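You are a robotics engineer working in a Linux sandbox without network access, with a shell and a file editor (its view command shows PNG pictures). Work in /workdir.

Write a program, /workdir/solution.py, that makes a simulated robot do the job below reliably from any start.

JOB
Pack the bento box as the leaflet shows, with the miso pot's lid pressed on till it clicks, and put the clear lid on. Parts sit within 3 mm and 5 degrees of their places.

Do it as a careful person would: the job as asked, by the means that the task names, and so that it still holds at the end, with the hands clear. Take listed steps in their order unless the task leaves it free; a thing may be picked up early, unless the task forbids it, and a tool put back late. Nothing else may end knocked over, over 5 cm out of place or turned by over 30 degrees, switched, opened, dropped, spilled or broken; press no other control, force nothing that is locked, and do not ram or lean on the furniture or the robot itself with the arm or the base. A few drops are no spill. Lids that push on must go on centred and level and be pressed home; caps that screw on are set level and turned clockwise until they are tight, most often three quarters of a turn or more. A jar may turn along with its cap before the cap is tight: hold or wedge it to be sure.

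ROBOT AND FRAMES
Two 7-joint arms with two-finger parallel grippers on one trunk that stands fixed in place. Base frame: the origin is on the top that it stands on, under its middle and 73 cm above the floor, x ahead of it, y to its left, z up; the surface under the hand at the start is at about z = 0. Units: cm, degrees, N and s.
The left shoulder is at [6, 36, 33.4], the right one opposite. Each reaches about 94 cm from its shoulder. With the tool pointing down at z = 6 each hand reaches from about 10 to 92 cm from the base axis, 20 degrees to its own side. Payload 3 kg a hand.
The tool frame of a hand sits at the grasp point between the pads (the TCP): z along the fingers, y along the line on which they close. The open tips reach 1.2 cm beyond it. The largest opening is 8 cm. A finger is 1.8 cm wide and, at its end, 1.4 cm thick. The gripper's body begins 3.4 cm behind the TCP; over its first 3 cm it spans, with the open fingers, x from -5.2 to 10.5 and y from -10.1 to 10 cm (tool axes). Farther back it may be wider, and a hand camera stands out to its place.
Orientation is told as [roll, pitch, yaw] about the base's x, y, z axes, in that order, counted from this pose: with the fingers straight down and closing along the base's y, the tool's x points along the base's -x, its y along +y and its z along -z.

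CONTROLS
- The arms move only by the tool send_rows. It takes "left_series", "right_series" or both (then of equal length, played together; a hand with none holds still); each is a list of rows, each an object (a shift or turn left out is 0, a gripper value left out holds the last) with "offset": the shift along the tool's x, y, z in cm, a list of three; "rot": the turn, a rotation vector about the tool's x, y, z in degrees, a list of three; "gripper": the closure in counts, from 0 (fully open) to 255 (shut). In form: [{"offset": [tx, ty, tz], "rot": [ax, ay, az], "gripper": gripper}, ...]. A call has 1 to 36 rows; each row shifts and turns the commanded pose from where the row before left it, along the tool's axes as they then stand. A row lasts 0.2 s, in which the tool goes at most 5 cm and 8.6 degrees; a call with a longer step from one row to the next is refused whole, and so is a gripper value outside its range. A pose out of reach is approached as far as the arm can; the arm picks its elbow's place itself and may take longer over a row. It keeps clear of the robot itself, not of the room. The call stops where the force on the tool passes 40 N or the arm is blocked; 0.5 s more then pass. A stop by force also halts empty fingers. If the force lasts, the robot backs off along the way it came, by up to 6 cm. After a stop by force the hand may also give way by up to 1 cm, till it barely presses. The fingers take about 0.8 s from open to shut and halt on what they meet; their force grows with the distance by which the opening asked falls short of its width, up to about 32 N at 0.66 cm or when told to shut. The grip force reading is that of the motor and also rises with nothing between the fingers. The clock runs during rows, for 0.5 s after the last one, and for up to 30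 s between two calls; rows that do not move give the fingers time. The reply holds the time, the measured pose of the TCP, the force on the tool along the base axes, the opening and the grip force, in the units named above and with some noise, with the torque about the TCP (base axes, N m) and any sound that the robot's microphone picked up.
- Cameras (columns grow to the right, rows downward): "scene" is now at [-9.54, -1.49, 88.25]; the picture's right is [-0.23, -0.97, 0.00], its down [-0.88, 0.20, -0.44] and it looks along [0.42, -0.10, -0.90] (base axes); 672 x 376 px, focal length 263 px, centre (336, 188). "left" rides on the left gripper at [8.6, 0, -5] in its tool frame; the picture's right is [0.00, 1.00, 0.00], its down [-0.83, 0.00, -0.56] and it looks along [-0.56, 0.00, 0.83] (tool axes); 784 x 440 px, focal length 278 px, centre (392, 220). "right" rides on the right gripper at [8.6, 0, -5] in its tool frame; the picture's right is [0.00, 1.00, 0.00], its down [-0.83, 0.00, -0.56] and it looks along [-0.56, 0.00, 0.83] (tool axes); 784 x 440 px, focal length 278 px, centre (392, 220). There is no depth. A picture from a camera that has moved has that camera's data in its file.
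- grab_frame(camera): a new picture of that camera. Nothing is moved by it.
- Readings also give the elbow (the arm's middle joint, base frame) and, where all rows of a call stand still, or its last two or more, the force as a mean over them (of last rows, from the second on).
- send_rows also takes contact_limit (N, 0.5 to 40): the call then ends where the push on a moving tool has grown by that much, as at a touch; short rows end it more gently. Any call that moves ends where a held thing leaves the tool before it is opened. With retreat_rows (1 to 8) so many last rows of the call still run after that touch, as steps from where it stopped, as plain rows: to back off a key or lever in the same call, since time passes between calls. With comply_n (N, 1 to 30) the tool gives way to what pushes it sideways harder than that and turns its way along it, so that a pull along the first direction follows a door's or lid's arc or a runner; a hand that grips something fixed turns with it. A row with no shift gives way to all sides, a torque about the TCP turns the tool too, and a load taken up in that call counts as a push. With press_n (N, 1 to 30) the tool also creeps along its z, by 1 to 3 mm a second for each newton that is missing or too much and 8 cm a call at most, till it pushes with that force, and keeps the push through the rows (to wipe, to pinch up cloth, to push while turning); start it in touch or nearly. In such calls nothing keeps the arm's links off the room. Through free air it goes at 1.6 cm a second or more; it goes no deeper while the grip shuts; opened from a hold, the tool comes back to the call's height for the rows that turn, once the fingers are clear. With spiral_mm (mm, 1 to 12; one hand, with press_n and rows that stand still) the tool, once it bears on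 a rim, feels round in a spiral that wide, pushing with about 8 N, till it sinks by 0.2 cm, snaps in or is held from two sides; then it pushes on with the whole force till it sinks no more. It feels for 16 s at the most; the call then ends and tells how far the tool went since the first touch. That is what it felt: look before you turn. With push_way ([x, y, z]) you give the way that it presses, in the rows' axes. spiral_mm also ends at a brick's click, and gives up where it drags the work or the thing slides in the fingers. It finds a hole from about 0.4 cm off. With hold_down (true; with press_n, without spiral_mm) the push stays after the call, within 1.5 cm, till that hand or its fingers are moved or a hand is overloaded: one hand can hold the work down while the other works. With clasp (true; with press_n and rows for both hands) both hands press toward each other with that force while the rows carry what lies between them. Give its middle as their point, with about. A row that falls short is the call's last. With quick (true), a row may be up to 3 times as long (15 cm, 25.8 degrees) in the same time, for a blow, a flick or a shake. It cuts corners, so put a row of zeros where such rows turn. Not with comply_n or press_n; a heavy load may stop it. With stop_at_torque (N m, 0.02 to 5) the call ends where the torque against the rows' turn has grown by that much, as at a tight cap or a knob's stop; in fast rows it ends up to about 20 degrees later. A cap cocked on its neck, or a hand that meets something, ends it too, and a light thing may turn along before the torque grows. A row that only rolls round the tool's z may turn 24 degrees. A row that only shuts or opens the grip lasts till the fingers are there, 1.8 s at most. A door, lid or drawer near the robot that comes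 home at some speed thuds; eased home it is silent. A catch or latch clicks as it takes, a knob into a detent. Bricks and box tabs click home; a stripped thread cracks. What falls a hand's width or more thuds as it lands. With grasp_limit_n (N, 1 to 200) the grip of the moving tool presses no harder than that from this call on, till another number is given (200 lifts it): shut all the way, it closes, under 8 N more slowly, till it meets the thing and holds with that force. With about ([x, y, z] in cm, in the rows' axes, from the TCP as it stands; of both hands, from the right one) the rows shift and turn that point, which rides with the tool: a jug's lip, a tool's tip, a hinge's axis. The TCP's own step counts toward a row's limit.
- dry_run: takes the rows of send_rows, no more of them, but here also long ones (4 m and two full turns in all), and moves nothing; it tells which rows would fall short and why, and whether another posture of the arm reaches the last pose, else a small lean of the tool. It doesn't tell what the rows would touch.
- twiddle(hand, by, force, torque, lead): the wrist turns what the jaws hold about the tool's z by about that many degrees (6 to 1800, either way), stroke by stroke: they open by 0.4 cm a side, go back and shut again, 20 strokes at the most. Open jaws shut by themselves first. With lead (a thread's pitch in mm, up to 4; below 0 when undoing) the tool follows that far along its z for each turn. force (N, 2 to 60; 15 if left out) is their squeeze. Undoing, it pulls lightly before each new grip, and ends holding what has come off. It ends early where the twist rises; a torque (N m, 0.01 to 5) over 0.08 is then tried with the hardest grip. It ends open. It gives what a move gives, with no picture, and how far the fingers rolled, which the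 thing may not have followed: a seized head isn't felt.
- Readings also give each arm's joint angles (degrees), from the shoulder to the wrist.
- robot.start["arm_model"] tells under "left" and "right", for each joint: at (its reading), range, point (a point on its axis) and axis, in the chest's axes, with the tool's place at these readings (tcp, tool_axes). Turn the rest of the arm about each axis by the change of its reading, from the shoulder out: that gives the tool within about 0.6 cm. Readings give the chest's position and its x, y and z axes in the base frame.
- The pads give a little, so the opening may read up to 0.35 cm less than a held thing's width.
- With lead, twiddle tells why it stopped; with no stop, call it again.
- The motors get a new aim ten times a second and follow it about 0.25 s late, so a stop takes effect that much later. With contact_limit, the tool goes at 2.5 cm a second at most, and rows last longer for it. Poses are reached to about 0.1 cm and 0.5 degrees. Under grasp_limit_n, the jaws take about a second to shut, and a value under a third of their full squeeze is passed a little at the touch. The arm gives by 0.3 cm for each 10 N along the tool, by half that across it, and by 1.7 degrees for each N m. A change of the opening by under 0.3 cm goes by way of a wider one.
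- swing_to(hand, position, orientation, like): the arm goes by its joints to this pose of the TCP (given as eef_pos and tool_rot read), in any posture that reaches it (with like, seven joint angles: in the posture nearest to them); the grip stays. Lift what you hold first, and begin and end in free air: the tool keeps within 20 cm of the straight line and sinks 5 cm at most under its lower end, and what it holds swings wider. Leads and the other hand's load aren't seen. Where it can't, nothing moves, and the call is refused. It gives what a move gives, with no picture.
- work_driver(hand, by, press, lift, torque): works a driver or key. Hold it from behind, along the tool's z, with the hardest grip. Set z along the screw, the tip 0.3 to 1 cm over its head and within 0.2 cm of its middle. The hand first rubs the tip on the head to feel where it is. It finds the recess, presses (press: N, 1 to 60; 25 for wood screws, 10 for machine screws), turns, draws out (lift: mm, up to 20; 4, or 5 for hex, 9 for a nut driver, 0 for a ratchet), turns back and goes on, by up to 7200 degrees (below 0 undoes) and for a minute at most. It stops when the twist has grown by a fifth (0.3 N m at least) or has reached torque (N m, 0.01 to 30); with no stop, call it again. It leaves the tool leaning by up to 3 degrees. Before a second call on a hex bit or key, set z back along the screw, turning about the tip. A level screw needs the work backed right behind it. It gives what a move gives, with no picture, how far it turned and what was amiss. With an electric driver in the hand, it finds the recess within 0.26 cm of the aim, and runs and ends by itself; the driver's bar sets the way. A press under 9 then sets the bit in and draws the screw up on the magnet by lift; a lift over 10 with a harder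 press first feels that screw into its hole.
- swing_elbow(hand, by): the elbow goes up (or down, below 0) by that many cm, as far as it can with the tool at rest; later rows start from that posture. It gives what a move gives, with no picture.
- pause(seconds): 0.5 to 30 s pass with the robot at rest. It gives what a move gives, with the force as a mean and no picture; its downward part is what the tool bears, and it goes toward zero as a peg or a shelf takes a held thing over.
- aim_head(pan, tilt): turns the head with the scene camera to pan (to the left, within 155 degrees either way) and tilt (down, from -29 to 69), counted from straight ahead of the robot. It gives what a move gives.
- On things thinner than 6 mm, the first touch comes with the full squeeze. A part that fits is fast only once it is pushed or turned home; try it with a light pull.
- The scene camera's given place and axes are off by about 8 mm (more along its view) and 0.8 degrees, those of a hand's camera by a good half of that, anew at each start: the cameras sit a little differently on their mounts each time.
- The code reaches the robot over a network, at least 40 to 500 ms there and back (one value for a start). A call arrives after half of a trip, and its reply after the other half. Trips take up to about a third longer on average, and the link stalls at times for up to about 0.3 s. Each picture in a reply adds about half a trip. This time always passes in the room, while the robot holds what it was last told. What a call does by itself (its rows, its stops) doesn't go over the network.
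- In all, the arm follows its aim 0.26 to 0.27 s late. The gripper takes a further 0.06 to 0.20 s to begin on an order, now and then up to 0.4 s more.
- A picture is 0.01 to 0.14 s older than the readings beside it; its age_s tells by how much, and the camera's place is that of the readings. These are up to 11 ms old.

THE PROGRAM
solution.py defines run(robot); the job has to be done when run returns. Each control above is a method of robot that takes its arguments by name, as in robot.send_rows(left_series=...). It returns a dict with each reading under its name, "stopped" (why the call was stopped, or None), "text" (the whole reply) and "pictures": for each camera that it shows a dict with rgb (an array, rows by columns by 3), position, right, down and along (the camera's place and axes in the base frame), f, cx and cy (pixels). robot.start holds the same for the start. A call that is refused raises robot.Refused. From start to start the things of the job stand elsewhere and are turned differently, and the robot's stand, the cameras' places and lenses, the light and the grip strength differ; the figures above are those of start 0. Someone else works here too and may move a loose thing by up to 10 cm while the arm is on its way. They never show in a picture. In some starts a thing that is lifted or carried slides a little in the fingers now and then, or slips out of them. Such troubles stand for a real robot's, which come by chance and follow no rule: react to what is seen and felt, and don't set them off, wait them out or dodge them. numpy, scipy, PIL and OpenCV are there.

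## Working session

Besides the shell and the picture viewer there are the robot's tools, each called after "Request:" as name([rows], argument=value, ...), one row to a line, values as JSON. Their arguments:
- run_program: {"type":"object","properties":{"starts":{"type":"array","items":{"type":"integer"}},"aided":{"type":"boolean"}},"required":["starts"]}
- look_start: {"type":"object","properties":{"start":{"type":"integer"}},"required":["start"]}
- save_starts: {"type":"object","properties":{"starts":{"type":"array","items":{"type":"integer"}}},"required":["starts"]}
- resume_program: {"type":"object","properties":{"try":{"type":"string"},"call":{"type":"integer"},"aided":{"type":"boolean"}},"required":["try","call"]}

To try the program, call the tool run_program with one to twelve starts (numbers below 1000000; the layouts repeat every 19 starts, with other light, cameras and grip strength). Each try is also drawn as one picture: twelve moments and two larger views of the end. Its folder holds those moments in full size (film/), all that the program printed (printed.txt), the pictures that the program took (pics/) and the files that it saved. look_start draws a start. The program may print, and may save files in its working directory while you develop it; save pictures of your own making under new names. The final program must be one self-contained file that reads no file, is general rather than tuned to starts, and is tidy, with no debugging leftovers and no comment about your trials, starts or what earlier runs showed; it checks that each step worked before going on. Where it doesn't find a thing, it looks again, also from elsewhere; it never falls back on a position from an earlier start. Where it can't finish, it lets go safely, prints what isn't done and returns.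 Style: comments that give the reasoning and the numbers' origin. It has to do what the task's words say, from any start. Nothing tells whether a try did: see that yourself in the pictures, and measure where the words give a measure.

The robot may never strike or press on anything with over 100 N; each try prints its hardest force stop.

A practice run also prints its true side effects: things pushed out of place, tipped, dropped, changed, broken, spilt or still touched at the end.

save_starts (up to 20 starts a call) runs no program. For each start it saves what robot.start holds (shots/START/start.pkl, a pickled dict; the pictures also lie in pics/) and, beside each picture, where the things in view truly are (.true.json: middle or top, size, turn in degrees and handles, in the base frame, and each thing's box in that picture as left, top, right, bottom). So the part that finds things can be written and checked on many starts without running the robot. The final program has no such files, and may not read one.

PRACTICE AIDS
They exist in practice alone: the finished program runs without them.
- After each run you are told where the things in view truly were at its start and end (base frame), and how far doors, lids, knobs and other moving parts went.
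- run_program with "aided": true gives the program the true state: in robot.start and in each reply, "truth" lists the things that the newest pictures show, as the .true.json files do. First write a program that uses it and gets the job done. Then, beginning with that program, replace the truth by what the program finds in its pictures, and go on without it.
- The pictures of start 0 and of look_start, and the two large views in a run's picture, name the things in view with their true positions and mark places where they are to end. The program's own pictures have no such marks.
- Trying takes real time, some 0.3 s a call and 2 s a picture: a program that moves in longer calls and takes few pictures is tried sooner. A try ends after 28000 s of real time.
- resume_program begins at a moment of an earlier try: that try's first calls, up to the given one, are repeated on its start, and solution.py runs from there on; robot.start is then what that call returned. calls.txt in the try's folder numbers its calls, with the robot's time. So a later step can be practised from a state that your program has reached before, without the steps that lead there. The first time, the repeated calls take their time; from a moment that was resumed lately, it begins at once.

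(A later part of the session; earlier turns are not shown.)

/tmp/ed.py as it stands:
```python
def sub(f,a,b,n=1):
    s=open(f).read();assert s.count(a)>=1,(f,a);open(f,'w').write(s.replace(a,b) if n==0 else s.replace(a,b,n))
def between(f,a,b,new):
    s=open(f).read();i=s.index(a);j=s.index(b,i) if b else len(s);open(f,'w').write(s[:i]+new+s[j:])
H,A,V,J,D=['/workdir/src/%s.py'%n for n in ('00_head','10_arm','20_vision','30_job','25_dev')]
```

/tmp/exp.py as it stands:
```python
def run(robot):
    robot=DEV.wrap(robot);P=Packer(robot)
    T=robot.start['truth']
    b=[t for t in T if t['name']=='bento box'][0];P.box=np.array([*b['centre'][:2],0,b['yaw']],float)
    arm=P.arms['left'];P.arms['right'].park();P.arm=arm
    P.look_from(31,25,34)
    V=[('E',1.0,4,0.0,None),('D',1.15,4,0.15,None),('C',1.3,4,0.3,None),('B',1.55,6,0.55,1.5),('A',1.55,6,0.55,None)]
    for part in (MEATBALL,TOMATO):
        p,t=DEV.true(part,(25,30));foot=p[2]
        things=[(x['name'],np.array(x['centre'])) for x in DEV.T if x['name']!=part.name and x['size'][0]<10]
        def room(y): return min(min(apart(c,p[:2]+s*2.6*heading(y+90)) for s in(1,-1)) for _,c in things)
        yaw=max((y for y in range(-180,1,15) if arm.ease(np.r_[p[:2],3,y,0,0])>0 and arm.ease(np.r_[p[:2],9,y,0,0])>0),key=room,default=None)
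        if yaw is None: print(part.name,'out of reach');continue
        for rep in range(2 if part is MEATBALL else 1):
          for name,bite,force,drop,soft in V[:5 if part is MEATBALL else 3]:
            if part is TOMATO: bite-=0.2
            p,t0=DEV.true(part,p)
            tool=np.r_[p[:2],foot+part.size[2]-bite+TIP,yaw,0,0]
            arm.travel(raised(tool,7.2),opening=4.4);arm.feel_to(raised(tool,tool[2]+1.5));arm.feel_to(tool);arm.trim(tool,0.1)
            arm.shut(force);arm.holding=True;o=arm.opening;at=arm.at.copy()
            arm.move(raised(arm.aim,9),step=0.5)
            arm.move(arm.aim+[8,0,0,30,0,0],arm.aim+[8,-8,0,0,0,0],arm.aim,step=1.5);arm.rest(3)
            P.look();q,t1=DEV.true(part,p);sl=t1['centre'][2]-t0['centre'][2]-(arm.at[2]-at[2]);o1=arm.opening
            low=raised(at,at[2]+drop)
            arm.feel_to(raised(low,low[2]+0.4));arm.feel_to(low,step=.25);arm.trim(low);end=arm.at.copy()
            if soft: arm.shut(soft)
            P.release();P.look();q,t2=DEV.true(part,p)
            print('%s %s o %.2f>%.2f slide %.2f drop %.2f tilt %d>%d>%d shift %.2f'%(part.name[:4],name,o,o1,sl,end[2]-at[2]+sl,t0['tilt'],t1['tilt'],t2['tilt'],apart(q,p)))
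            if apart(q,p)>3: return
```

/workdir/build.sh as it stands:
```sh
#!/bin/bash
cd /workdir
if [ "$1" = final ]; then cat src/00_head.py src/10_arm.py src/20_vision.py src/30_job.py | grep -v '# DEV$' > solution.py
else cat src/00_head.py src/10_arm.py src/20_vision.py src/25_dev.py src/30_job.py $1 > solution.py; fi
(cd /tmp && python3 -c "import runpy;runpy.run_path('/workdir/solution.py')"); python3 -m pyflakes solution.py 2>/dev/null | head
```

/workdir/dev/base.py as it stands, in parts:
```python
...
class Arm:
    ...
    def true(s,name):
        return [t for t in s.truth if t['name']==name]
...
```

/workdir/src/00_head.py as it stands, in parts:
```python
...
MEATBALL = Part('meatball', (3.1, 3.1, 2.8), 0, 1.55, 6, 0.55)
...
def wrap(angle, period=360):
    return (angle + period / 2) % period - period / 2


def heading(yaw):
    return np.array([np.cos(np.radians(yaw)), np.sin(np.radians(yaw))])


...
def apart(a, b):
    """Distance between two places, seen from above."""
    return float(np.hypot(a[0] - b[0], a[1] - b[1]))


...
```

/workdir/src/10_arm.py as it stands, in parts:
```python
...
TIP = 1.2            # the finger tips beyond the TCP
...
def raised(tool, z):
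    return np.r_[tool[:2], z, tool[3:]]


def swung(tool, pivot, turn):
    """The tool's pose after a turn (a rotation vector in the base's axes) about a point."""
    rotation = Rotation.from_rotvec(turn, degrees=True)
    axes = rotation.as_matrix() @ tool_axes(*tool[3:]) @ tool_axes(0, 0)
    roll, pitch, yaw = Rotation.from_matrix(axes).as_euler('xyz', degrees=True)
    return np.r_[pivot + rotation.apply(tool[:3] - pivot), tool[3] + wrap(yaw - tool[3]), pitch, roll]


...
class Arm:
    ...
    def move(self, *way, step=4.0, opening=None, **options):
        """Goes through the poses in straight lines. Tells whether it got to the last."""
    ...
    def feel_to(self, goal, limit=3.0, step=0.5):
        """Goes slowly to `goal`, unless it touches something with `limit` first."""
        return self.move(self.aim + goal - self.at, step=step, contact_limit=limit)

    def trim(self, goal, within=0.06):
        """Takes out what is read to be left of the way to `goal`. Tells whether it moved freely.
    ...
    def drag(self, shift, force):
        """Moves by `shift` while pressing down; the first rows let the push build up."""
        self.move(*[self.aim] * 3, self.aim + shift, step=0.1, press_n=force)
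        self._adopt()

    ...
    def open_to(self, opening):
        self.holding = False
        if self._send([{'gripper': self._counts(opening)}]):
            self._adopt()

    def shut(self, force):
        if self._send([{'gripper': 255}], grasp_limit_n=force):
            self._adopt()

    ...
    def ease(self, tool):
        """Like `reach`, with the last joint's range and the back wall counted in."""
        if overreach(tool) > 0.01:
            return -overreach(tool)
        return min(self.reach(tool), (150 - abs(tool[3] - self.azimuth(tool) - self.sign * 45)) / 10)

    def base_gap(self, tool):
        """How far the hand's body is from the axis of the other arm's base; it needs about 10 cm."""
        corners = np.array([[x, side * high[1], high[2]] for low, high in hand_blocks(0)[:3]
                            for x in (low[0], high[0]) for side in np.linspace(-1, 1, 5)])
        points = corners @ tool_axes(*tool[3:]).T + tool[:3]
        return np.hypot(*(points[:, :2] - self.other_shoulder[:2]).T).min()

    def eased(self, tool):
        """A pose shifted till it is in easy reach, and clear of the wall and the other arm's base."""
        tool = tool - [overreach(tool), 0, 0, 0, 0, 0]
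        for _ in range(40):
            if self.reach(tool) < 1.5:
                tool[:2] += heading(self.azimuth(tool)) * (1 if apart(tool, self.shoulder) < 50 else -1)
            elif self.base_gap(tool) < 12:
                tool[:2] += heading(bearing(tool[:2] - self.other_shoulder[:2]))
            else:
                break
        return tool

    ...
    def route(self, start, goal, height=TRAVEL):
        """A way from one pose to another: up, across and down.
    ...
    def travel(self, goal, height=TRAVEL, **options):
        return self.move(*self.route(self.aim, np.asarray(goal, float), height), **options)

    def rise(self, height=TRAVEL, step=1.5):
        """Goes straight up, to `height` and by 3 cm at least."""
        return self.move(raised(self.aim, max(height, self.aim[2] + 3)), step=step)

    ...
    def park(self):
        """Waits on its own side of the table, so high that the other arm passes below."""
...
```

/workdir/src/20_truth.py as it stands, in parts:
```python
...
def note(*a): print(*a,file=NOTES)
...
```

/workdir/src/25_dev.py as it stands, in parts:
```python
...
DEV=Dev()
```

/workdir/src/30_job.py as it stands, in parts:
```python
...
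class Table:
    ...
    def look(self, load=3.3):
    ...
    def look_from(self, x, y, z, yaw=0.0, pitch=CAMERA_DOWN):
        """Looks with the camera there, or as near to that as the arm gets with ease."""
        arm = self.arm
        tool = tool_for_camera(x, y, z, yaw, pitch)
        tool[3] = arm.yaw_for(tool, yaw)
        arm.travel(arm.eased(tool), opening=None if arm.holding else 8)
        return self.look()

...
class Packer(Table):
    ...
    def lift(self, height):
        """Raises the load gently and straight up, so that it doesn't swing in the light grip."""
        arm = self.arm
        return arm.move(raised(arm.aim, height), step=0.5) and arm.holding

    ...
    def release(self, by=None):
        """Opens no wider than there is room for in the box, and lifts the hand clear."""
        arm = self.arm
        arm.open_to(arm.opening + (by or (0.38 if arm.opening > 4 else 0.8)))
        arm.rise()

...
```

```bash
cd /workdir; cp /tmp/ed.py tools/ed.py; python3 - <<'E'
s=open('/tmp/exp.py').read()
s=s.replace("arm=P.arms['left'];P.arms['right'].park();P.arm=arm","arm=P.arms['right'];P.arms['left'].park();P.arm=arm;arm.move(raised(arm.aim,36))")
s=s.replace("P.look_from(31,25,34)","P.look_from(31,20,34)")
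s=s.replace("for y in range(-180,1,15) if","for y in range(0,210,15) if arm.base_gap(np.r_[p[:2],3,y,0,0])>10.5 and")
s=s.replace("arm.aim+[8,0,0,30,0,0],arm.aim+[8,-8,0,0,0,0]","arm.aim+[5,-10,0,20,0,0],arm.aim+[3,-20,0,0,0,0]")
open('/tmp/exp.py','w').write(s)
E
./build.sh /tmp/exp.py
```

```text
(no output)
```

Request:
run_program(starts=[12,11], aided=true)

```text
start 12: the program ran to its end; ended at 293 s after 159 calls; force stops 0; side effects: none; picture: runs/028_start12/film.png
truly, at the start (base frame, cm): bento box middle [30.2, -5.0, 2.4], turned -86.0 degrees; long divider middle [50.0, -37.1, 2.9], turned -87.0 degrees; short divider middle [46.4, -37.3, 2.9], turned -87.0 degrees; rice roll middle [32.2, 27.5, 2.3], turned -94.0 degrees; rice roll middle [31.7, 21.0, 2.3], turned -94.0 degrees; rice roll middle [31.3, 14.5, 2.3], turned -94.0 degrees; omelette slice middle [23.6, 21.5, 2.0], turned -94.0 degrees; omelette slice middle [23.1, 15.0, 2.0], turned -94.0 degrees; sushi roll middle [16.3, 22.0, 2.1], turned -94.0 degrees; sushi roll middle [15.9, 15.5, 2.1], turned -94.0 degrees; cherry tomato middle [16.7, 28.7, 2.1], turned -94.0 degrees; meatball middle [24.0, 28.2, 2.2], turned -94.0 degrees; green side cup middle [41.8, 12.9, 1.0], turned -118.0 degrees; orange side cup middle [45.2, -0.6, 1.0], turned -76.0 degrees; miso pot middle [44.1, -9.8, 1.3], turned -66.0 degrees; bento lid middle [28.5, -36.5, 1.7], turned -73.0 degrees
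truly, at the end (base frame, cm): bento box middle [30.2, -5.0, 2.4], turned -86.0 degrees; rice roll middle [32.2, 27.5, 2.3], turned -94.0 degrees; rice roll middle [31.8, 12.1, 2.3], turned -50.0 degrees; omelette slice middle [23.6, 22.3, 2.0], turned -93.0 degrees; omelette slice middle [23.1, 15.0, 2.0], turned -94.0 degrees; sushi roll middle [16.3, 22.0, 2.1], turned -94.0 degrees; sushi roll middle [15.9, 15.5, 2.1], turned -94.0 degrees; cherry tomato middle [16.7, 28.7, 2.1], turned -94.0 degrees; meatball middle [23.0, 28.2, 2.2], turned -41.0 degrees; green side cup middle [41.8, 12.9, 1.0], turned -118.0 degrees; orange side cup middle [45.2, -0.6, 1.0], turned -76.0 degrees; miso pot middle [44.1, -9.8, 1.3], turned -66.0 degrees; bento lid middle [28.5, -36.5, 1.7], turned -73.0 degrees; pot lid middle [44.1, -17.7, 0.6], turned 115.0 degrees; prep board middle [24.3, 22.0, 0.4], turned -94.0 degrees
meat E o 2.78>0.01 slide -0.82 drop 0.15 tilt 0>11>10 shift 1.36
meat D o 2.90>2.90 slide -0.00 drop 0.19 tilt 10>10>10 shift 0.10
meat C o 2.94>2.94 slide 0.04 drop 0.38 tilt 10>10>10 shift 0.14
meat B o 2.96>2.96 slide -0.02 drop 0.51 tilt 10>9>10 shift 0.10
meat A o 2.93>2.93 slide -0.02 drop 0.52 tilt 10>11>10 shift 0.00
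meat E o 2.78>2.78 slide 0.01 drop 0.03 tilt 10>10>10 shift 0.00
meat D o 2.96>2.96 slide -0.04 drop 0.11 tilt 10>11>10 shift 0.00
meat C o 2.98>2.94 slide -0.04 drop 0.32 tilt 10>11>0 shift 0.30
meat B o 2.91>2.91 slide 0.00 drop 0.57 tilt 0>0>0 shift 0.14
meat A o 2.90>2.86 slide -0.01 drop 0.51 tilt 0>1>0 shift 0.00
cherry tomato out of reach

start 11: the program ran to its end; ended at 225 s after 101 calls; force stops 0; side effects: none; picture: runs/028_start11/film.png
truly, at the start (base frame, cm): bento box middle [27.2, -4.5, 2.4], turned -98.0 degrees; long divider middle [48.3, -36.3, 2.9], turned -97.0 degrees; short divider middle [44.8, -35.9, 2.9], turned -97.0 degrees; rice roll middle [35.8, 29.8, 2.3], turned -93.0 degrees; rice roll middle [35.4, 23.3, 2.3], turned -93.0 degrees; rice roll middle [35.1, 16.8, 2.3], turned -93.0 degrees; omelette slice middle [27.2, 23.7, 2.0], turned -93.0 degrees; omelette slice middle [26.9, 17.2, 2.0], turned -93.0 degrees; sushi roll middle [19.9, 24.1, 2.1], turned -93.0 degrees; sushi roll middle [19.6, 17.6, 2.1], turned -93.0 degrees; cherry tomato middle [20.3, 30.8, 2.1], turned -93.0 degrees; meatball middle [27.6, 30.4, 2.2], turned -93.0 degrees; green side cup middle [49.6, 5.3, 1.0], turned -102.0 degrees; orange side cup middle [42.9, -1.8, 1.0], turned -83.0 degrees; miso pot middle [44.7, -9.5, 1.3], turned -59.0 degrees; bento lid middle [27.2, -37.6, 1.7], turned -90.0 degrees
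truly, at the end (base frame, cm): bento box middle [27.2, -4.5, 2.4], turned -98.0 degrees; rice roll middle [35.8, 29.8, 2.3], turned -93.0 degrees; rice roll middle [35.6, 23.6, 2.3], turned -98.0 degrees; rice roll middle [35.2, 16.6, 2.3], turned -91.0 degrees; omelette slice middle [27.0, 23.9, 2.0], turned -90.0 degrees; omelette slice middle [26.9, 17.2, 2.0], turned -93.0 degrees; sushi roll middle [19.9, 24.1, 2.1], turned -93.0 degrees; sushi roll middle [19.6, 17.6, 2.1], turned -93.0 degrees; cherry tomato middle [20.3, 30.8, 2.1], turned -93.0 degrees; meatball middle [30.9, 21.4, 2.0], turned 119.0 degrees; green side cup middle [49.6, 5.3, 1.0], turned -102.0 degrees; orange side cup middle [42.9, -1.8, 1.0], turned -83.0 degrees; miso pot middle [44.7, -9.5, 1.3], turned -59.0 degrees; bento lid middle [27.2, -37.6, 1.7], turned -90.0 degrees; pot lid middle [49.5, -17.1, 0.6], turned 81.0 degrees; prep board middle [28.0, 24.2, 0.4], turned -93.0 degrees
meat E o 2.67>2.66 slide -0.02 drop -0.00 tilt 0>2>0 shift 0.14
meat D o 2.89>2.89 slide 0.01 drop 0.19 tilt 0>0>0 shift 0.10
meat C o 2.97>2.97 slide -0.03 drop 0.27 tilt 0>0>0 shift 0.10
meat B o 2.95>2.95 slide -0.02 drop 0.54 tilt 0>0>0 shift 0.10
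meat A o 2.95>2.95 slide 0.01 drop 0.53 tilt 0>0>0 shift 0.10
meat E o 2.69>2.69 slide -0.02 drop -0.00 tilt 0>2>0 shift 0.10
meat D o 2.84>0.02 slide -5.52 drop -5.32 tilt 0>162>162 shift 9.42
```

```bash
cd /workdir; cat > /tmp/exp.py <<'E'

def run(robot):
    robot=DEV.wrap(robot);P=Packer(robot);rng=np.random.default_rng(int(robot.start['right_eef_pos'][0]*100))
    T=robot.start['truth']
    b=[t for t in T if t['name']=='bento box'][0];P.box=np.array([*b['centre'][:2],0,b['yaw']],float)
    arm=P.arms['right'];P.arms['left'].park();P.arm=arm;arm.move(raised(arm.aim,36))
    P.look_from(31,20,34);part=MEATBALL
    def tru(near):
        P.look();p,t=DEV.true(part,near);return p,t
    def grab(p,foot,yaw,bite,force,size=2.8):
        tool=np.r_[p[:2],foot+size-bite+TIP,yaw,0,0]
        arm.move(*arm.route(arm.aim,raised(tool,tool[2]+1.6),6.5 if apart(arm.aim,tool)<6 else 9),opening=4.4);arm.move(tool,step=1);arm.trim(tool,0.1)
        arm.shut(force);arm.holding=True;return arm.at.copy()
    p,t=DEV.true(part,(25,30))
    things=[np.array(x['centre']) for x in DEV.T if x['name']!=part.name and x['size'][0]<10]
    def room(y): return min(min(apart(c,p[:2]+s*2.6*heading(y+90)) for s in(1,-1)) for c in things)
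    yaw=max((y for y in range(0,210,15) if arm.base_gap(np.r_[p[:2],3,y,0,0])>10.5 and arm.ease(np.r_[p[:2],3,y,0,0])>0),key=room)
    at=grab(p,0.8,yaw,1.55,6);P.lift(8)
    mid=np.r_[P.box[:2]+[1,0],at[2]-0.3,90,0,0]
    arm.travel(raised(mid,8),8,step=2);arm.feel_to(mid);P.release()
    V=[('A',1.55,6,0.55,None),('B',1.55,6,0.55,1.5),('C',1.25,4,0.2,None),('Z',1.55,6,0.0,None)]
    out={v[0]:[] for v in V}
    p,t=tru(mid)
    for k in range(44):
        if apart(p,mid)>5: print('gone',p);break
        if t['tilt']>3:
            at=grab(p,0.5,90,1.55,6);up=np.r_[mid[:2],9,90,0,0];arm.move(raised(arm.aim,9),up,step=1)
            t0=tru(up)[1]['tilt'];m=[]
            for d in ((15,0,0),(0,15,0)):
                arm.move(swung(up,up[:3],np.array(d,float)));m.append(tru(up)[1]['tilt'])
            tau=(np.array(m,float)**2-t0**2-225)/30
            if t0>35: print('too tilted',t0);break
            ball=up[:3]-[0,0,at[2]-1.9];lev=swung(up,ball,-np.r_[tau,0]);arm.move(lev)
            arm.feel_to(raised(lev,lev[2]-(9-at[2])+0.8),step=1);arm.feel_to(raised(lev,lev[2]-(9-at[2])-0.1),1.5,0.2);arm.shut(1.5);P.release()
            p,t=tru(mid);note('reset',t0,tau,t['tilt']);continue
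        name,bite,force,drop,soft=V[k%4];yaw=rng.uniform(10,170)
        at=grab(p,0.5,yaw,bite,force);o=arm.opening
        low=np.r_[mid[:2]+rng.uniform(-.5,.5,2),at[2]+drop,at[3:]];goal=low[:2]+p[:2]-at[:2]
        arm.move(raised(arm.aim,at[2]+2),raised(low,low[2]+2),raised(low,low[2]+.4),step=.5);arm.feel_to(low,step=.25);arm.trim(low);o1=arm.opening
        if soft: arm.shut(soft)
        P.release();y0=t['yaw'];p,t=tru(mid)
        out[name].append('%d/%.2f%s'%(t['tilt'],o,'' if o1>2 else 'LOST'));note(name,'yaw',wrap(yaw-y0,180),o,o1,'tilt',t['tilt'],'shift',apart(p,goal),'turn',t['yaw']-y0)
    for k in out: print(k,*out[k])
E
./build.sh /tmp/exp.py
```

```text
(no output)
```

Request:
run_program(starts=[12,18], aided=true)

```text
start 12: the program ran to its end; ended at 192 s after 144 calls; force stops 0; side effects: none; picture: runs/029_start12/film.png
truly, at the start (base frame, cm): bento box middle [30.2, -5.0, 2.4], turned -86.0 degrees; long divider middle [50.0, -37.1, 2.9], turned -87.0 degrees; short divider middle [46.4, -37.3, 2.9], turned -87.0 degrees; rice roll middle [32.2, 27.5, 2.3], turned -94.0 degrees; rice roll middle [31.7, 21.0, 2.3], turned -94.0 degrees; rice roll middle [31.3, 14.5, 2.3], turned -94.0 degrees; omelette slice middle [23.6, 21.5, 2.0], turned -94.0 degrees; omelette slice middle [23.1, 15.0, 2.0], turned -94.0 degrees; sushi roll middle [16.3, 22.0, 2.1], turned -94.0 degrees; sushi roll middle [15.9, 15.5, 2.1], turned -94.0 degrees; cherry tomato middle [16.7, 28.7, 2.1], turned -94.0 degrees; meatball middle [24.0, 28.2, 2.2], turned -94.0 degrees; green side cup middle [41.8, 12.9, 1.0], turned -118.0 degrees; orange side cup middle [45.2, -0.6, 1.0], turned -76.0 degrees; miso pot middle [44.1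, -9.8, 1.3], turned -66.0 degrees; bento lid middle [28.5, -36.5, 1.7], turned -73.0 degrees
truly, at the end (base frame, cm): bento box middle [30.0, -4.9, 2.4], turned -86.0 degrees; long divider middle [50.0, -37.1, 2.9], turned -87.0 degrees; short divider middle [46.4, -37.3, 2.9], turned -87.0 degrees; rice roll middle [32.2, 27.5, 2.3], turned -94.0 degrees; rice roll middle [31.7, 21.0, 2.3], turned -94.0 degrees; rice roll middle [31.3, 14.5, 2.3], turned -94.0 degrees; omelette slice middle [23.6, 21.5, 2.0], turned -94.0 degrees; omelette slice middle [23.1, 15.0, 2.0], turned -94.0 degrees; sushi roll middle [16.3, 22.0, 2.1], turned -94.0 degrees; sushi roll middle [15.9, 15.5, 2.1], turned -94.0 degrees; cherry tomato middle [16.7, 28.7, 2.1], turned -94.0 degrees; meatball middle [24.3, -6.9, 2.0], turned -53.0 degrees; green side cup middle [41.8, 12.9, 1.0], turned -118.0 degrees; orange side cup middle [45.2, -0.6, 1.0], turned -76.0 degrees; miso pot middle [44.1, -9.8, 1.3], turned -66.0 degrees; bento lid middle [28.5, -36.5, 1.7], turned -73.0 degrees
too tilted 75
A 0/2.96 27/2.97
B 27/3.01 27/3.06
C
Z 0/2.98

start 18: the program ran to its end; ended at 559 s after 389 calls; force stops 1, the hardest at 40 N; side effects: bb ball0 is still touched; picture: runs/029_start18/film.png
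truly, at the start (base frame, cm): bento box middle [28.2, -4.7, 2.4], turned -86.0 degrees; long divider middle [48.8, -37.4, 2.9], turned -96.0 degrees; short divider middle [45.2, -37.0, 2.9], turned -96.0 degrees; rice roll middle [33.3, 28.0, 2.3], turned -98.0 degrees; rice roll middle [32.4, 21.6, 2.3], turned -98.0 degrees; rice roll middle [31.4, 15.2, 2.3], turned -98.0 degrees; omelette slice middle [24.2, 22.8, 2.0], turned -98.0 degrees; omelette slice middle [23.3, 16.3, 2.0], turned -98.0 degrees; sushi roll middle [17.0, 23.8, 2.1], turned -98.0 degrees; sushi roll middle [16.1, 17.4, 2.1], turned -98.0 degrees; cherry tomato middle [18.0, 30.5, 2.1], turned -98.0 degrees; meatball middle [25.2, 29.4, 2.2], turned -98.0 degrees; green side cup middle [44.6, 9.5, 1.0], turned -69.0 degrees; orange side cup middle [47.4, -3.3, 1.0], turned -85.0 degrees; miso pot middle [49.1, -10.6, 1.3], turned -73.0 degrees; bento lid middle [29.7, -34.0, 1.7], turned -85.0 degrees
truly, at the end (base frame, cm): bento box middle [27.9, -4.7, 2.4], turned -87.0 degrees; long divider middle [48.8, -37.4, 2.9], turned -96.0 degrees; short divider middle [45.2, -37.0, 2.9], turned -96.0 degrees; rice roll middle [33.3, 28.0, 2.3], turned -98.0 degrees; rice roll middle [32.4, 21.6, 2.3], turned -98.0 degrees; rice roll middle [31.4, 15.2, 2.3], turned -98.0 degrees; omelette slice middle [24.2, 22.8, 2.0], turned -98.0 degrees; omelette slice middle [23.3, 16.3, 2.0], turned -98.0 degrees; sushi roll middle [17.0, 23.8, 2.1], turned -98.0 degrees; sushi roll middle [16.1, 17.4, 2.1], turned -98.0 degrees; cherry tomato middle [18.0, 30.5, 2.1], turned -98.0 degrees; meatball middle [28.9, -4.6, 7.8], turned 123.0 degrees; green side cup middle [44.6, 9.5, 1.0], turned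 -69.0 degrees; orange side cup middle [47.4, -3.3, 1.0], turned -85.0 degrees; miso pot middle [49.1, -10.6, 1.3], turned -73.0 degrees; bento lid middle [29.7, -34.0, 1.7], turned -85.0 degrees
too tilted 162
A 0/3.03 10/3.01 10/3.07 10/2.88 0/2.96 10/2.91 0/3.02 27/2.91 162/3.05
B 0/3.01 0/3.04 0/2.89
C 27/2.97 0/2.95 10/3.00 0/2.96 0/2.91 0/3.01 0/2.96
Z 0/2.86 0/2.98 0/3.12 0/3.05 0/3.09
```

```bash
cd /workdir; grep -hE "^(A|B|C|Z|reset) " runs/029_start1[28]/notes.txt; grep -h "passed its limit\|40" runs/029_start18/notes.txt | grep "<" | cut -c1-200
```

```text
reset 10 [-9.63 -2.3 ] 0
B yaw 35.44 3.01 3.01 tilt 27 shift 0.76 turn 6.00
reset 28 [ -3.63 -28.83] 27
reset 26 [ -2. -26.] 0
A yaw -40.24 2.96 2.96 tilt 0 shift 0.12 turn 0.00
B yaw 37.72 3.06 3.06 tilt 27 shift 0.67 turn 0.00
reset 26 [ -2. -26.] 0
Z yaw -9.98 2.98 2.98 tilt 0 shift 0.03 turn 0.00
A yaw -46.90 2.97 2.97 tilt 27 shift 0.75 turn 5.00
A yaw 76.51 3.03 3.03 tilt 0 shift 0.01 turn 0.00
B yaw 84.43 3.01 3.01 tilt 0 shift 0.01 turn 0.00
C yaw 82.78 2.97 2.97 tilt 27 shift 0.61 turn 8.00
reset 26 [ -2. -26.] 0
A yaw 81.99 3.01 3.01 tilt 10 shift 0.16 turn -1.00
reset 10 [-9.63 -3.33] 0
C yaw 14.99 2.95 2.95 tilt 0 shift 0.02 turn 0.00
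Z yaw -22.26 2.86 2.86 tilt 0 shift 0.06 turn 0.00
A yaw 47.04 3.07 3.07 tilt 10 shift 0.39 turn -1.00
reset 10 [-9.63 -2.3 ] 0
C yaw 48.29 3.00 3.00 tilt 10 shift 0.26 turn -1.00
reset 10 [-9.63 -3.33] 0
A yaw -18.55 2.88 2.88 tilt 10 shift 0.13 turn 1.00
reset 11 [-9.9 -5. ] 0
C yaw 73.15 2.96 2.88 tilt 0 shift 0.04 turn 1.00
Z yaw 25.33 2.98 2.98 tilt 0 shift 0.02 turn 0.00
A yaw -10.70 2.96 2.96 tilt 0 shift 0.15 turn 0.00
B yaw 34.43 3.04 3.04 tilt 0 shift 0.11 turn 1.00
C yaw -29.61 2.91 2.91 tilt 0 shift 0.10 turn 0.00
Z yaw 44.94 3.12 3.12 tilt 0 shift 0.10 turn 0.00
A yaw -79.77 2.91 2.91 tilt 10 shift 0.37 turn -2.00
reset 10 [-9.2 -4.3] 0
C yaw 81.94 3.01 2.97 tilt 0 shift 0.09 turn 0.00
Z yaw 55.64 3.05 3.05 tilt 0 shift 0.14 turn 0.00
A yaw -89.93 3.02 3.02 tilt 0 shift 0.06 turn 0.00
B yaw -76.32 2.89 2.89 tilt 0 shift 0.03 turn -1.00
C yaw 21.53 2.96 2.96 tilt 0 shift 0.07 turn 0.00
Z yaw 46.54 3.09 3.09 tilt 0 shift 0.06 turn 0.00
A yaw -76.73 2.91 2.91 tilt 27 shift 0.75 turn 2.00
reset 26 [ -2.   -25.23] 27
reset 28 [  0.5 -28. ] 27
reset 26 [ -0.03 -26.  ] 0
A yaw 39.11 3.05 3.05 tilt 162 shift 4.11 turn 229.00
   <367> stopped in row 6 (right hand): the force on the tool passed its limit at 40 N (the readings are from after the
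```

```bash
cd /workdir; python3 - <<'E'
s=open('/tmp/exp.py').read()
s=s.replace("V=[('A',1.55,6,0.55,None),('B',1.55,6,0.55,1.5),('C',1.25,4,0.2,None),('Z',1.55,6,0.0,None)]","V=[('A',1.1,2,0.0,None),('B',1.1,3.5,0.0,None),('C',1.2,2,0.1,None),('Z',1.2,3.5,0.1,None)]")
s=s.replace("at=grab(p,0.5,90,1.55,6);up=np.r_[mid[:2],9,90,0,0]","at=grab(p,0.5,0,1.55,6);up=np.r_[mid[:2],9,0,0,0]")
s=s.replace("if t0>35:","if t0>40 or abs(tau[0])>14:")
s=s.replace("arm.move(raised(arm.aim,at[2]+2),raised(low,low[2]+2),raised(low,low[2]+.4),step=.5);","h=raised(arm.aim,at[2]+.6);arm.move(h,step=.3);oo=[arm.opening]\n        for _ in range(2): arm.move(*[h+[0,3,0,10,0,0],h+[0,-3,0,-10,0,0]]*3,h,step=1.5);oo.append(arm.opening)\n        arm.move(raised(low,low[2]+.4),step=.5);")
s=s.replace("o,o1,'tilt'","o,np.array(oo),o1,'tilt'")
s=s.replace("    for k in out: print(k,*out[k])","")
s=s.replace("range(44)","range(40)")
open('/tmp/exp.py','w').write(s)
E
./build.sh /tmp/exp.py
```

```text
(no output)
```

Request:
run_program(starts=[12,18], aided=true)

```text
start 12: the program ran to its end; ended at 276 s after 154 calls; force stops 0; side effects: bb ball0 is still touched; picture: runs/030_start12/film.png
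truly, at the start (base frame, cm): bento box middle [30.2, -5.0, 2.4], turned -86.0 degrees; long divider middle [50.0, -37.1, 2.9], turned -87.0 degrees; short divider middle [46.4, -37.3, 2.9], turned -87.0 degrees; rice roll middle [32.2, 27.5, 2.3], turned -94.0 degrees; rice roll middle [31.7, 21.0, 2.3], turned -94.0 degrees; rice roll middle [31.3, 14.5, 2.3], turned -94.0 degrees; omelette slice middle [23.6, 21.5, 2.0], turned -94.0 degrees; omelette slice middle [23.1, 15.0, 2.0], turned -94.0 degrees; sushi roll middle [16.3, 22.0, 2.1], turned -94.0 degrees; sushi roll middle [15.9, 15.5, 2.1], turned -94.0 degrees; cherry tomato middle [16.7, 28.7, 2.1], turned -94.0 degrees; meatball middle [24.0, 28.2, 2.2], turned -94.0 degrees; green side cup middle [41.8, 12.9, 1.0], turned -118.0 degrees; orange side cup middle [45.2, -0.6, 1.0], turned -76.0 degrees; miso pot middle [44.1, -9.8, 1.3], turned -66.0 degrees; bento lid middle [28.5, -36.5, 1.7], turned -73.0 degrees
truly, at the end (base frame, cm): bento box middle [29.2, -2.7, 2.4], turned -87.0 degrees; long divider middle [50.0, -37.1, 2.9], turned -87.0 degrees; short divider middle [46.4, -37.3, 2.9], turned -87.0 degrees; rice roll middle [32.0, 27.7, 2.3], turned -93.0 degrees; rice roll middle [31.7, 21.2, 2.3], turned -93.0 degrees; rice roll middle [31.3, 14.7, 2.3], turned -93.0 degrees; omelette slice middle [23.5, 21.7, 2.0], turned -93.0 degrees; omelette slice middle [23.1, 15.2, 2.0], turned -93.0 degrees; sushi roll middle [16.2, 22.1, 2.1], turned -93.0 degrees; sushi roll middle [15.8, 15.6, 2.1], turned -93.0 degrees; cherry tomato middle [16.6, 28.8, 2.1], turned -93.0 degrees; meatball middle [30.9, -5.0, 7.9], turned -149.0 degrees; green side cup middle [41.8, 12.9, 1.0], turned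 -118.0 degrees; orange side cup middle [45.2, -0.6, 1.0], turned -76.0 degrees; miso pot middle [44.1, -9.8, 1.3], turned -66.0 degrees; bento lid middle [28.5, -36.5, 1.7], turned -73.0 degrees
too tilted 27

start 18: the program ran to its end; ended at 71 s after 38 calls; force stops 0; side effects: bb ball0 is still touched; picture: runs/030_start18/film.png
truly, at the start (base frame, cm): bento box middle [28.2, -4.7, 2.4], turned -86.0 degrees; long divider middle [48.8, -37.4, 2.9], turned -96.0 degrees; short divider middle [45.2, -37.0, 2.9], turned -96.0 degrees; rice roll middle [33.3, 28.0, 2.3], turned -98.0 degrees; rice roll middle [32.4, 21.6, 2.3], turned -98.0 degrees; rice roll middle [31.4, 15.2, 2.3], turned -98.0 degrees; omelette slice middle [24.2, 22.8, 2.0], turned -98.0 degrees; omelette slice middle [23.3, 16.3, 2.0], turned -98.0 degrees; sushi roll middle [17.0, 23.8, 2.1], turned -98.0 degrees; sushi roll middle [16.1, 17.4, 2.1], turned -98.0 degrees; cherry tomato middle [18.0, 30.5, 2.1], turned -98.0 degrees; meatball middle [25.2, 29.4, 2.2], turned -98.0 degrees; green side cup middle [44.6, 9.5, 1.0], turned -69.0 degrees; orange side cup middle [47.4, -3.3, 1.0], turned -85.0 degrees; miso pot middle [49.1, -10.6, 1.3], turned -73.0 degrees; bento lid middle [29.7, -34.0, 1.7], turned -85.0 degrees
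truly, at the end (base frame, cm): bento box middle [28.2, -4.5, 2.4], turned -86.0 degrees; long divider middle [48.8, -37.4, 2.9], turned -96.0 degrees; short divider middle [45.2, -37.0, 2.9], turned -96.0 degrees; rice roll middle [33.3, 28.0, 2.3], turned -98.0 degrees; rice roll middle [32.4, 21.6, 2.3], turned -98.0 degrees; rice roll middle [31.4, 15.2, 2.3], turned -98.0 degrees; omelette slice middle [24.2, 22.8, 2.0], turned -98.0 degrees; omelette slice middle [23.3, 16.3, 2.0], turned -98.0 degrees; sushi roll middle [17.0, 23.8, 2.1], turned -98.0 degrees; sushi roll middle [16.1, 17.4, 2.1], turned -98.0 degrees; cherry tomato middle [18.0, 30.5, 2.1], turned -98.0 degrees; meatball middle [29.0, -4.6, 8.0], turned -176.0 degrees; green side cup middle [44.6, 9.5, 1.0], turned -69.0 degrees; orange side cup middle [47.4, -3.3, 1.0], turned -85.0 degrees; miso pot middle [49.1, -10.6, 1.3], turned -73.0 degrees; bento lid middle [29.7, -34.0, 1.7], turned -85.0 degrees
too tilted 67
```

```bash
cd /workdir; grep -hE "^(A|B|C|Z|reset) " runs/030_start1[28]/notes.txt | sort -s -k1,1 | grep -v reset
```

```text
A yaw 34.44 2.90 [2.28 0.03 0.03] 0.03 tilt 10 shift 4.93 turn 268.00
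A yaw 82.02 2.89 [2.89 2.89 2.89] 2.89 tilt 0 shift 0.03 turn -1.00
A yaw 70.65 2.89 [2.89 2.89 2.89] 2.89 tilt 0 shift 0.13 turn 0.00
A yaw 76.51 2.90 [2.89 2.72 0.  ] 0.00 tilt 67 shift 3.20 turn -48.00
B yaw 46.10 3.02 [3.02 3.02 3.02] 3.02 tilt 0 shift 0.19 turn 1.00
B yaw 71.69 2.82 [2.82 2.07 1.46] 0.55 tilt 27 shift 0.28 turn -298.00
C yaw 53.76 2.92 [2.92 2.92 2.92] 2.92 tilt 0 shift 0.05 turn -1.00
C yaw -8.80 2.99 [2.99 2.98 2.98] 2.98 tilt 0 shift 0.05 turn 0.00
Z yaw -47.28 2.95 [2.95 2.95 2.95] 2.95 tilt 0 shift 0.07 turn 1.00
Z yaw -12.18 2.93 [2.93 2.93 2.92] 2.92 tilt 0 shift 0.09 turn 3.00
```

```bash
cd /workdir; grep -h "shift_ball/touch/feel_to\|nudge/touch/feel_to" runs/024_*/trace.txt | grep "ended\|touch\b.*grown\|asked" | awk '{print $5, $8,$9,$10,$11,$12}' | head -40; grep -h -A9 "shift_ball/touch/travel" runs/024_start14/trace.txt | cut -c1-200 | head -24
```

```text
nudge/touch/feel_to [ 22.1 -9.5 4.3 -95.8
shift_ball/touch/feel_to [ 35. -12.9 3.8 94.5
shift_ball/touch/feel_to [ 31.4 -11.7 3.8 98.3
nudge/touch/feel_to [ 22.8 -10.4 4.3 -78.2
nudge/touch/feel_to [ 31.7 -11.7 3.8 -81.9
shift_ball/touch/feel_to [ 31.6 -10.9 3.8 98.
shift_ball/touch/feel_to [31.1 -5.7 3.8 97.9 0.3
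shift_ball/touch/feel_to [31.2 -5.9 3.8 98.2 -0.1
nudge/touch/feel_to [ 22.2 -10. 4.4 -86.3
nudge/touch/feel_to [ 30.9 -5.9 3.8 -82.6
nudge/touch/feel_to [ 31.6 -11.6 3.8 -82.6
shift_ball/touch/feel_to [ 30.5 -6.2 3.8 -82.4
shift_ball/touch/feel_to [ 31.1 -11.3 3.8 -82.6
shift_ball/touch/feel_to [34.8 -6. 3.8 94.7 -0.1
shift_ball/touch/feel_to [34.7 -6. 3.8 94.8 0.1
nudge/touch/feel_to [ 35. -5.9 3.8 -85.3
shift_ball/touch/feel_to [ 33.2 -12.4 3.8 93.7
shift_ball/touch/feel_to [ 33.3 -13. 3.8 93.6
shift_ball/touch/feel_to [32.7 -7.2 3.8 93.9 -0.1
nudge/touch/feel_to [ 33.6 -1.9 4.7 -94.7
shift_ball/touch/feel_to [ 32.9 -12.7 3.8 85.8
nudge/touch/feel_to [ 24.1 -12.8 4.9 -94.1
nudge/touch/feel_to [ 32.9 -12.5 3.8 -93.6
shift_ball/touch/feel_to [ 33. -13. 3.8 -94.4
238 t352 send_ r shift_ball/touch/travel n4 at [ 31.6 -11.    9.   98.    0.    0.2] e [ 0.02 -0.01  0.45  0.13  0.    0.2 ] o3.87 F [0.7 0.6 0.3] J [-17   4  58 163 -12  15 -46] 
239 t354 send_ r shift_ball/touch/feel_to n10 at [ 31.6 -11.    4.2  97.6   0.2   0.1] e [ 0.08  0.01  0.41 -0.14  0.2   0.3 ] o3.87 F [-0.7  0.3 -0.1] J [  2  17  31 158 -49  12 -17] 
240 t356 send_ r shift_ball/touch/feel_to n6 at [ 31.6 -10.9   3.8  98.   -0.3  -0.1] e [ 0.15  0.12  0.85 -0.01 -0.1   0.2 ] o3.87 F [-0.6  0.3  0.9] J [  4  18  28 157 -52  10 -15] stopped in row 5 
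241 t358 send_ r settle/shift_ball/shut n1 at [ 31.6 -11.    3.8  97.9  -0.1  -0.4] e [ 0.01 -0.11  0.02 -0.1   0.2  -0.3 ] o2.94 F [-0.3  0.3  0.8] J [  4  18  28 157 -53  10 -15] 
242 t360 send_ r pack_one/settle/shift_ball n3 at [ 31.6 -11.    4.   98.1  -0.1  -0.4] e [-0.02 -0.07  0.    0.1   0.2  -0.3 ] o2.65 F [-0.5 -0.4  1.2] J [  4  17  29 158 -52  11 -15] 
243 t361 send_ r settle/shift_ball/feel_to n4 at [ 31.7 -11.1   4.   97.8  -0.2  -0.5] e [-0.03  0.1   0.03  0.    0.1  -0.4 ] o2.66 F [-0.2  0.6  3.6] J [  4  17  29 158 -52  10 -16] stopped in row 4
244 t362 send_ r settle/shift_ball/trim n1 at [ 31.8 -11.2   4.   97.8   0.2  -0.2] e [ 0.07 -0.    0.02 -0.06  0.34  0.23] o2.66 F [-0.1  0.6  4.5] J [  3  17  29 158 -51  11 -16] 
245 t362 send_ r settle/shift_ball/trim n1 at [ 31.6 -11.3   4.1  97.9  -0.3  -0.6] e [-0.01 -0.    0.06 -0.03  0.03 -0.04] o2.63 F [0.9 1.  3.9] J [  4  17  28 158 -52  10 -15] 
246 t363 send_ r settle/shift_ball/open_to n1 at [ 31.6 -11.3   3.9  97.8  -0.2  -0.5] e [-0.02 -0.   -0.08 -0.13  0.13  0.06] o3.85 F [0.2 0.  0.6] J [  4  17  28 158 -53  10 -15] 
247 t365 send_ r settle/shift_ball/rise n3 at [ 31.6 -11.2   8.3  97.9  -0.3  -0.5] e [ 0.01  0.05 -0.16 -0.03  0.03  0.06] o3.85 F [-0.3  0.2  0.4] J [-16   6  54 163 -22  14 -38] 
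--
292 t433 send_ r shift_ball/touch/travel n4 at [31.  -5.8  8.4 97.7 -0.3  0. ] e [-0.1  -0.03 -0.11 -0.18 -0.3   0.  ] o3.85 F [-0.4  0.2  0.6] J [ 63   7 -11 157   6  16 -52] 
293 t436 send_ r shift_ball/touch/feel_to n9 at [31.3 -5.7  4.2 98.2 -0.1  0.1] e [ 0.1   0.04 -0.13  0.14 -0.4   0.1 ] o3.85 F [0.1 0.4 0. ] J [ 59  16  -6 155  11   9 -56] 
294 t436 send_ r shift_ball/touch/trim n1 at [31.1 -5.8  4.4 97.8  0.4  0. ] e [ 0.02  0.02  0.01 -0.05  0.04  0.07] o3.85 F [-0.2 -0.5  0.7] J [ 60  16  -7 155  10  10 -55] 
295 t437 send_ r shift_ball/touch/trim n1 at [31.1 -5.8  4.2 97.9  0.3  0. ] e [ 0.03  0.04 -0.07  0.    0.2   0.07] o3.85 F [ 0.2  0.3 -0.3] J [ 60  16  -7 155  11   9 -55] 
296 t439 send_ r shift_ball/touch/feel_to n6 at [31.1 -5.7  3.8 97.9  0.3  0. ] e [0.08 0.09 0.37 0.03 0.49 0.07] o3.85 F [-0.1  0.1  0.7] J [ 59  17  -6 155  11   9 -56] stopped in row 5 (right hand)
297 t441 send_ r settle/shift_ball/shut n1 at [31.1 -5.8  3.8 97.9 -0.1 -0.2] e [-0.04 -0.03  0.06  0.   -0.4  -0.2 ] o2.56 F [ 0.2 -0.4  1.2] J [ 59  17  -6 155  11   8 -56] 
298 t442 send_ r pack_one/settle/shift_ball n3 at [31.1 -5.8  4.  97.9 -0.1 -0.2] e [-0.06 -0.06 -0.01  0.   -0.4  -0.2 ] o2.56 F [-0.3  0.  -0.1] J [ 59  16  -6 155  11   8 -56] 
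299 t443 send_ r settle/shift_ball/feel_to n2 at [31.  -5.9  4.1 97.9 -0.1 -0.2] e [-0.01 -0.09  0.01  0.   -0.4  -0.2 ] o2.56 F [-0.4 -0.2  0.1] J [ 59  16  -6 156  11   8 -56] 
300 t444 send_ r settle/shift_ball/open_to n1 at [31.  -5.9  4.1 97.9 -0.1 -0.2] e [-0.01 -0.09  0.    0.   -0.4  -0.2 ] o3.86 F [ 0.7  0.1 -0.2] J [ 59  16  -6 156  11   8 -56] 
301 t445 send_ r settle/shift_ball/rise n3 at [31.  -6.   8.4 97.9 -0.1 -0.2] e [-0.02 -0.16 -0.07  0.   -0.4  -0.2 ] o3.86 F [-0.5  0.2  1.2] J [ 62   7 -11 158   4  16 -51] 
--
306 t450 send_ r shift_ball/touch/travel n4 at [31.2 -5.9  8.4 98.3 -0.5  0.1] e [ 0.04 -0.02 -0.05  0.26 -0.5   0.1 ] o3.95 F [ 0.8 -0.2  0.3] J [ 57   7  -6 157   4  16 -52] 
307 t452 send_ r shift_ball/touch/feel_to n9 at [31.  -6.   4.2 97.8  0.1 -0.2] e [-0.1  -0.11 -0.05  0.02 -0.4  -0.1 ] o3.95 F [ 0.3 -0.1 -0.2] J [ 58  16  -6 156   9   9 -54] 
```

```bash
cd /workdir; python3 - <<'E'
s=open('/tmp/exp.py').read()
i=s.index("        name,bite,force,drop,soft=V[k%4]")
s=s[:i]+'''        name,bite,force,drop=[('A',1.55,6,0.4),('C',1.2,3,0.14)][k%2];yaw=rng.uniform(10,170)
        at=grab(p,0.5,yaw,bite,force);o=arm.opening
        low=np.r_[mid[:2]+rng.uniform(-.5,.5,2),at[2]+drop,at[3:]];e=p[:2]-at[:2];e=heading(yaw)*(e@heading(yaw))
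        arm.move(raised(arm.aim,at[2]+1),raised(low,low[2]+1),raised(low,low[2]+.4),step=.5);arm.feel_to(low,step=.25);arm.trim(low);o1=arm.opening
        goal=arm.at[:2]+e;dr=arm.at[2]-at[2];bt=3.3+TIP-at[2]
        P.release();y0=t['yaw'];p,t=tru(mid)
        note(name,'bite',bt,'drop',dr,o,o1,'tilt',t['tilt'],'shift',apart(p,goal))
        if 3<t['tilt']<40:
            d=goal-p[:2];tool=np.r_[p[:2]-d/2,3.3+TIP,90,0,0]
            arm.move(raised(tool,arm.aim[2]),raised(tool,tool[2]+.6),opening=0);arm.feel_to(raised(tool,tool[2]-.5),2,.15);z=arm.at[2]-tool[2]
            arm.drag(np.r_[2*d,0,0,0,0],2);arm.rise();arm.open_to(5);t0=t['tilt'];p,t=tru(mid)
            note('R',t0,'>',t['tilt'],'touch',z,'d',np.hypot(*d),'left',apart(p,goal))
'''
s=s.replace("if t0>40 or abs(tau[0])>14: print('too tilted',t0);break","if t0>40: print('too tilted',t0);break\n            if abs(tau[0])>14: arm.move(up+[0,0,0,80,0,0]);arm.feel_to(np.r_[up[:2],at[2],80,0,0]);P.release();p,t=tru(mid);continue")
open('/tmp/exp.py','w').write(s)
E
./build.sh /tmp/exp.py
```

```text
(no output)
```

Request:
run_program(starts=[11,18], aided=true)

```text
start 11: the program ran to its end; ended at 382 s after 221 calls; force stops 0; side effects: bb ball0 is still touched; picture: runs/031_start11/film.png
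truly, at the start (base frame, cm): bento box middle [27.2, -4.5, 2.4], turned -98.0 degrees; long divider middle [48.3, -36.3, 2.9], turned -97.0 degrees; short divider middle [44.8, -35.9, 2.9], turned -97.0 degrees; rice roll middle [35.8, 29.8, 2.3], turned -93.0 degrees; rice roll middle [35.4, 23.3, 2.3], turned -93.0 degrees; rice roll middle [35.1, 16.8, 2.3], turned -93.0 degrees; omelette slice middle [27.2, 23.7, 2.0], turned -93.0 degrees; omelette slice middle [26.9, 17.2, 2.0], turned -93.0 degrees; sushi roll middle [19.9, 24.1, 2.1], turned -93.0 degrees; sushi roll middle [19.6, 17.6, 2.1], turned -93.0 degrees; cherry tomato middle [20.3, 30.8, 2.1], turned -93.0 degrees; meatball middle [27.6, 30.4, 2.2], turned -93.0 degrees; green side cup middle [49.6, 5.3, 1.0], turned -102.0 degrees; orange side cup middle [42.9, -1.8, 1.0], turned -83.0 degrees; miso pot middle [44.7, -9.5, 1.3], turned -59.0 degrees; bento lid middle [27.2, -37.6, 1.7], turned -90.0 degrees
truly, at the end (base frame, cm): bento box middle [27.2, -4.5, 2.4], turned -98.0 degrees; long divider middle [48.3, -36.3, 2.9], turned -97.0 degrees; short divider middle [44.8, -35.9, 2.9], turned -97.0 degrees; rice roll middle [35.8, 29.8, 2.3], turned -93.0 degrees; rice roll middle [35.4, 23.3, 2.3], turned -93.0 degrees; rice roll middle [35.1, 16.8, 2.3], turned -93.0 degrees; omelette slice middle [27.2, 23.7, 2.0], turned -93.0 degrees; omelette slice middle [26.9, 17.2, 2.0], turned -93.0 degrees; sushi roll middle [19.9, 24.1, 2.1], turned -93.0 degrees; sushi roll middle [19.6, 17.6, 2.1], turned -93.0 degrees; cherry tomato middle [20.3, 30.8, 2.1], turned -93.0 degrees; meatball middle [27.9, -4.5, 7.8], turned -80.0 degrees; green side cup middle [49.6, 5.3, 1.0], turned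 -102.0 degrees; orange side cup middle [42.9, -1.8, 1.0], turned -83.0 degrees; miso pot middle [44.7, -9.5, 1.3], turned -59.0 degrees; bento lid middle [27.2, -37.6, 1.7], turned -90.0 degrees
too tilted 161

start 18: the program ran to its end; ended at 764 s after 506 calls; force stops 0; side effects: none; picture: runs/031_start18/film.png
truly, at the start (base frame, cm): bento box middle [28.2, -4.7, 2.4], turned -86.0 degrees; long divider middle [48.8, -37.4, 2.9], turned -96.0 degrees; short divider middle [45.2, -37.0, 2.9], turned -96.0 degrees; rice roll middle [33.3, 28.0, 2.3], turned -98.0 degrees; rice roll middle [32.4, 21.6, 2.3], turned -98.0 degrees; rice roll middle [31.4, 15.2, 2.3], turned -98.0 degrees; omelette slice middle [24.2, 22.8, 2.0], turned -98.0 degrees; omelette slice middle [23.3, 16.3, 2.0], turned -98.0 degrees; sushi roll middle [17.0, 23.8, 2.1], turned -98.0 degrees; sushi roll middle [16.1, 17.4, 2.1], turned -98.0 degrees; cherry tomato middle [18.0, 30.5, 2.1], turned -98.0 degrees; meatball middle [25.2, 29.4, 2.2], turned -98.0 degrees; green side cup middle [44.6, 9.5, 1.0], turned -69.0 degrees; orange side cup middle [47.4, -3.3, 1.0], turned -85.0 degrees; miso pot middle [49.1, -10.6, 1.3], turned -73.0 degrees; bento lid middle [29.7, -34.0, 1.7], turned -85.0 degrees
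truly, at the end (base frame, cm): bento box middle [28.2, -4.7, 2.4], turned -86.0 degrees; long divider middle [48.8, -37.4, 2.9], turned -96.0 degrees; short divider middle [45.2, -37.0, 2.9], turned -96.0 degrees; rice roll middle [33.3, 28.0, 2.3], turned -98.0 degrees; rice roll middle [32.4, 21.6, 2.3], turned -98.0 degrees; rice roll middle [31.4, 15.2, 2.3], turned -98.0 degrees; omelette slice middle [24.2, 22.8, 2.0], turned -98.0 degrees; omelette slice middle [23.3, 16.3, 2.0], turned -98.0 degrees; sushi roll middle [17.0, 23.8, 2.1], turned -98.0 degrees; sushi roll middle [16.1, 17.4, 2.1], turned -98.0 degrees; cherry tomato middle [18.0, 30.5, 2.1], turned -98.0 degrees; meatball middle [29.2, -4.7, 1.9], turned -137.0 degrees; green side cup middle [44.6, 9.5, 1.0], turned -69.0 degrees; orange side cup middle [47.4, -3.3, 1.0], turned -85.0 degrees; miso pot middle [49.1, -10.6, 1.3], turned -73.0 degrees; bento lid middle [29.7, -34.0, 1.7], turned -85.0 degrees
```

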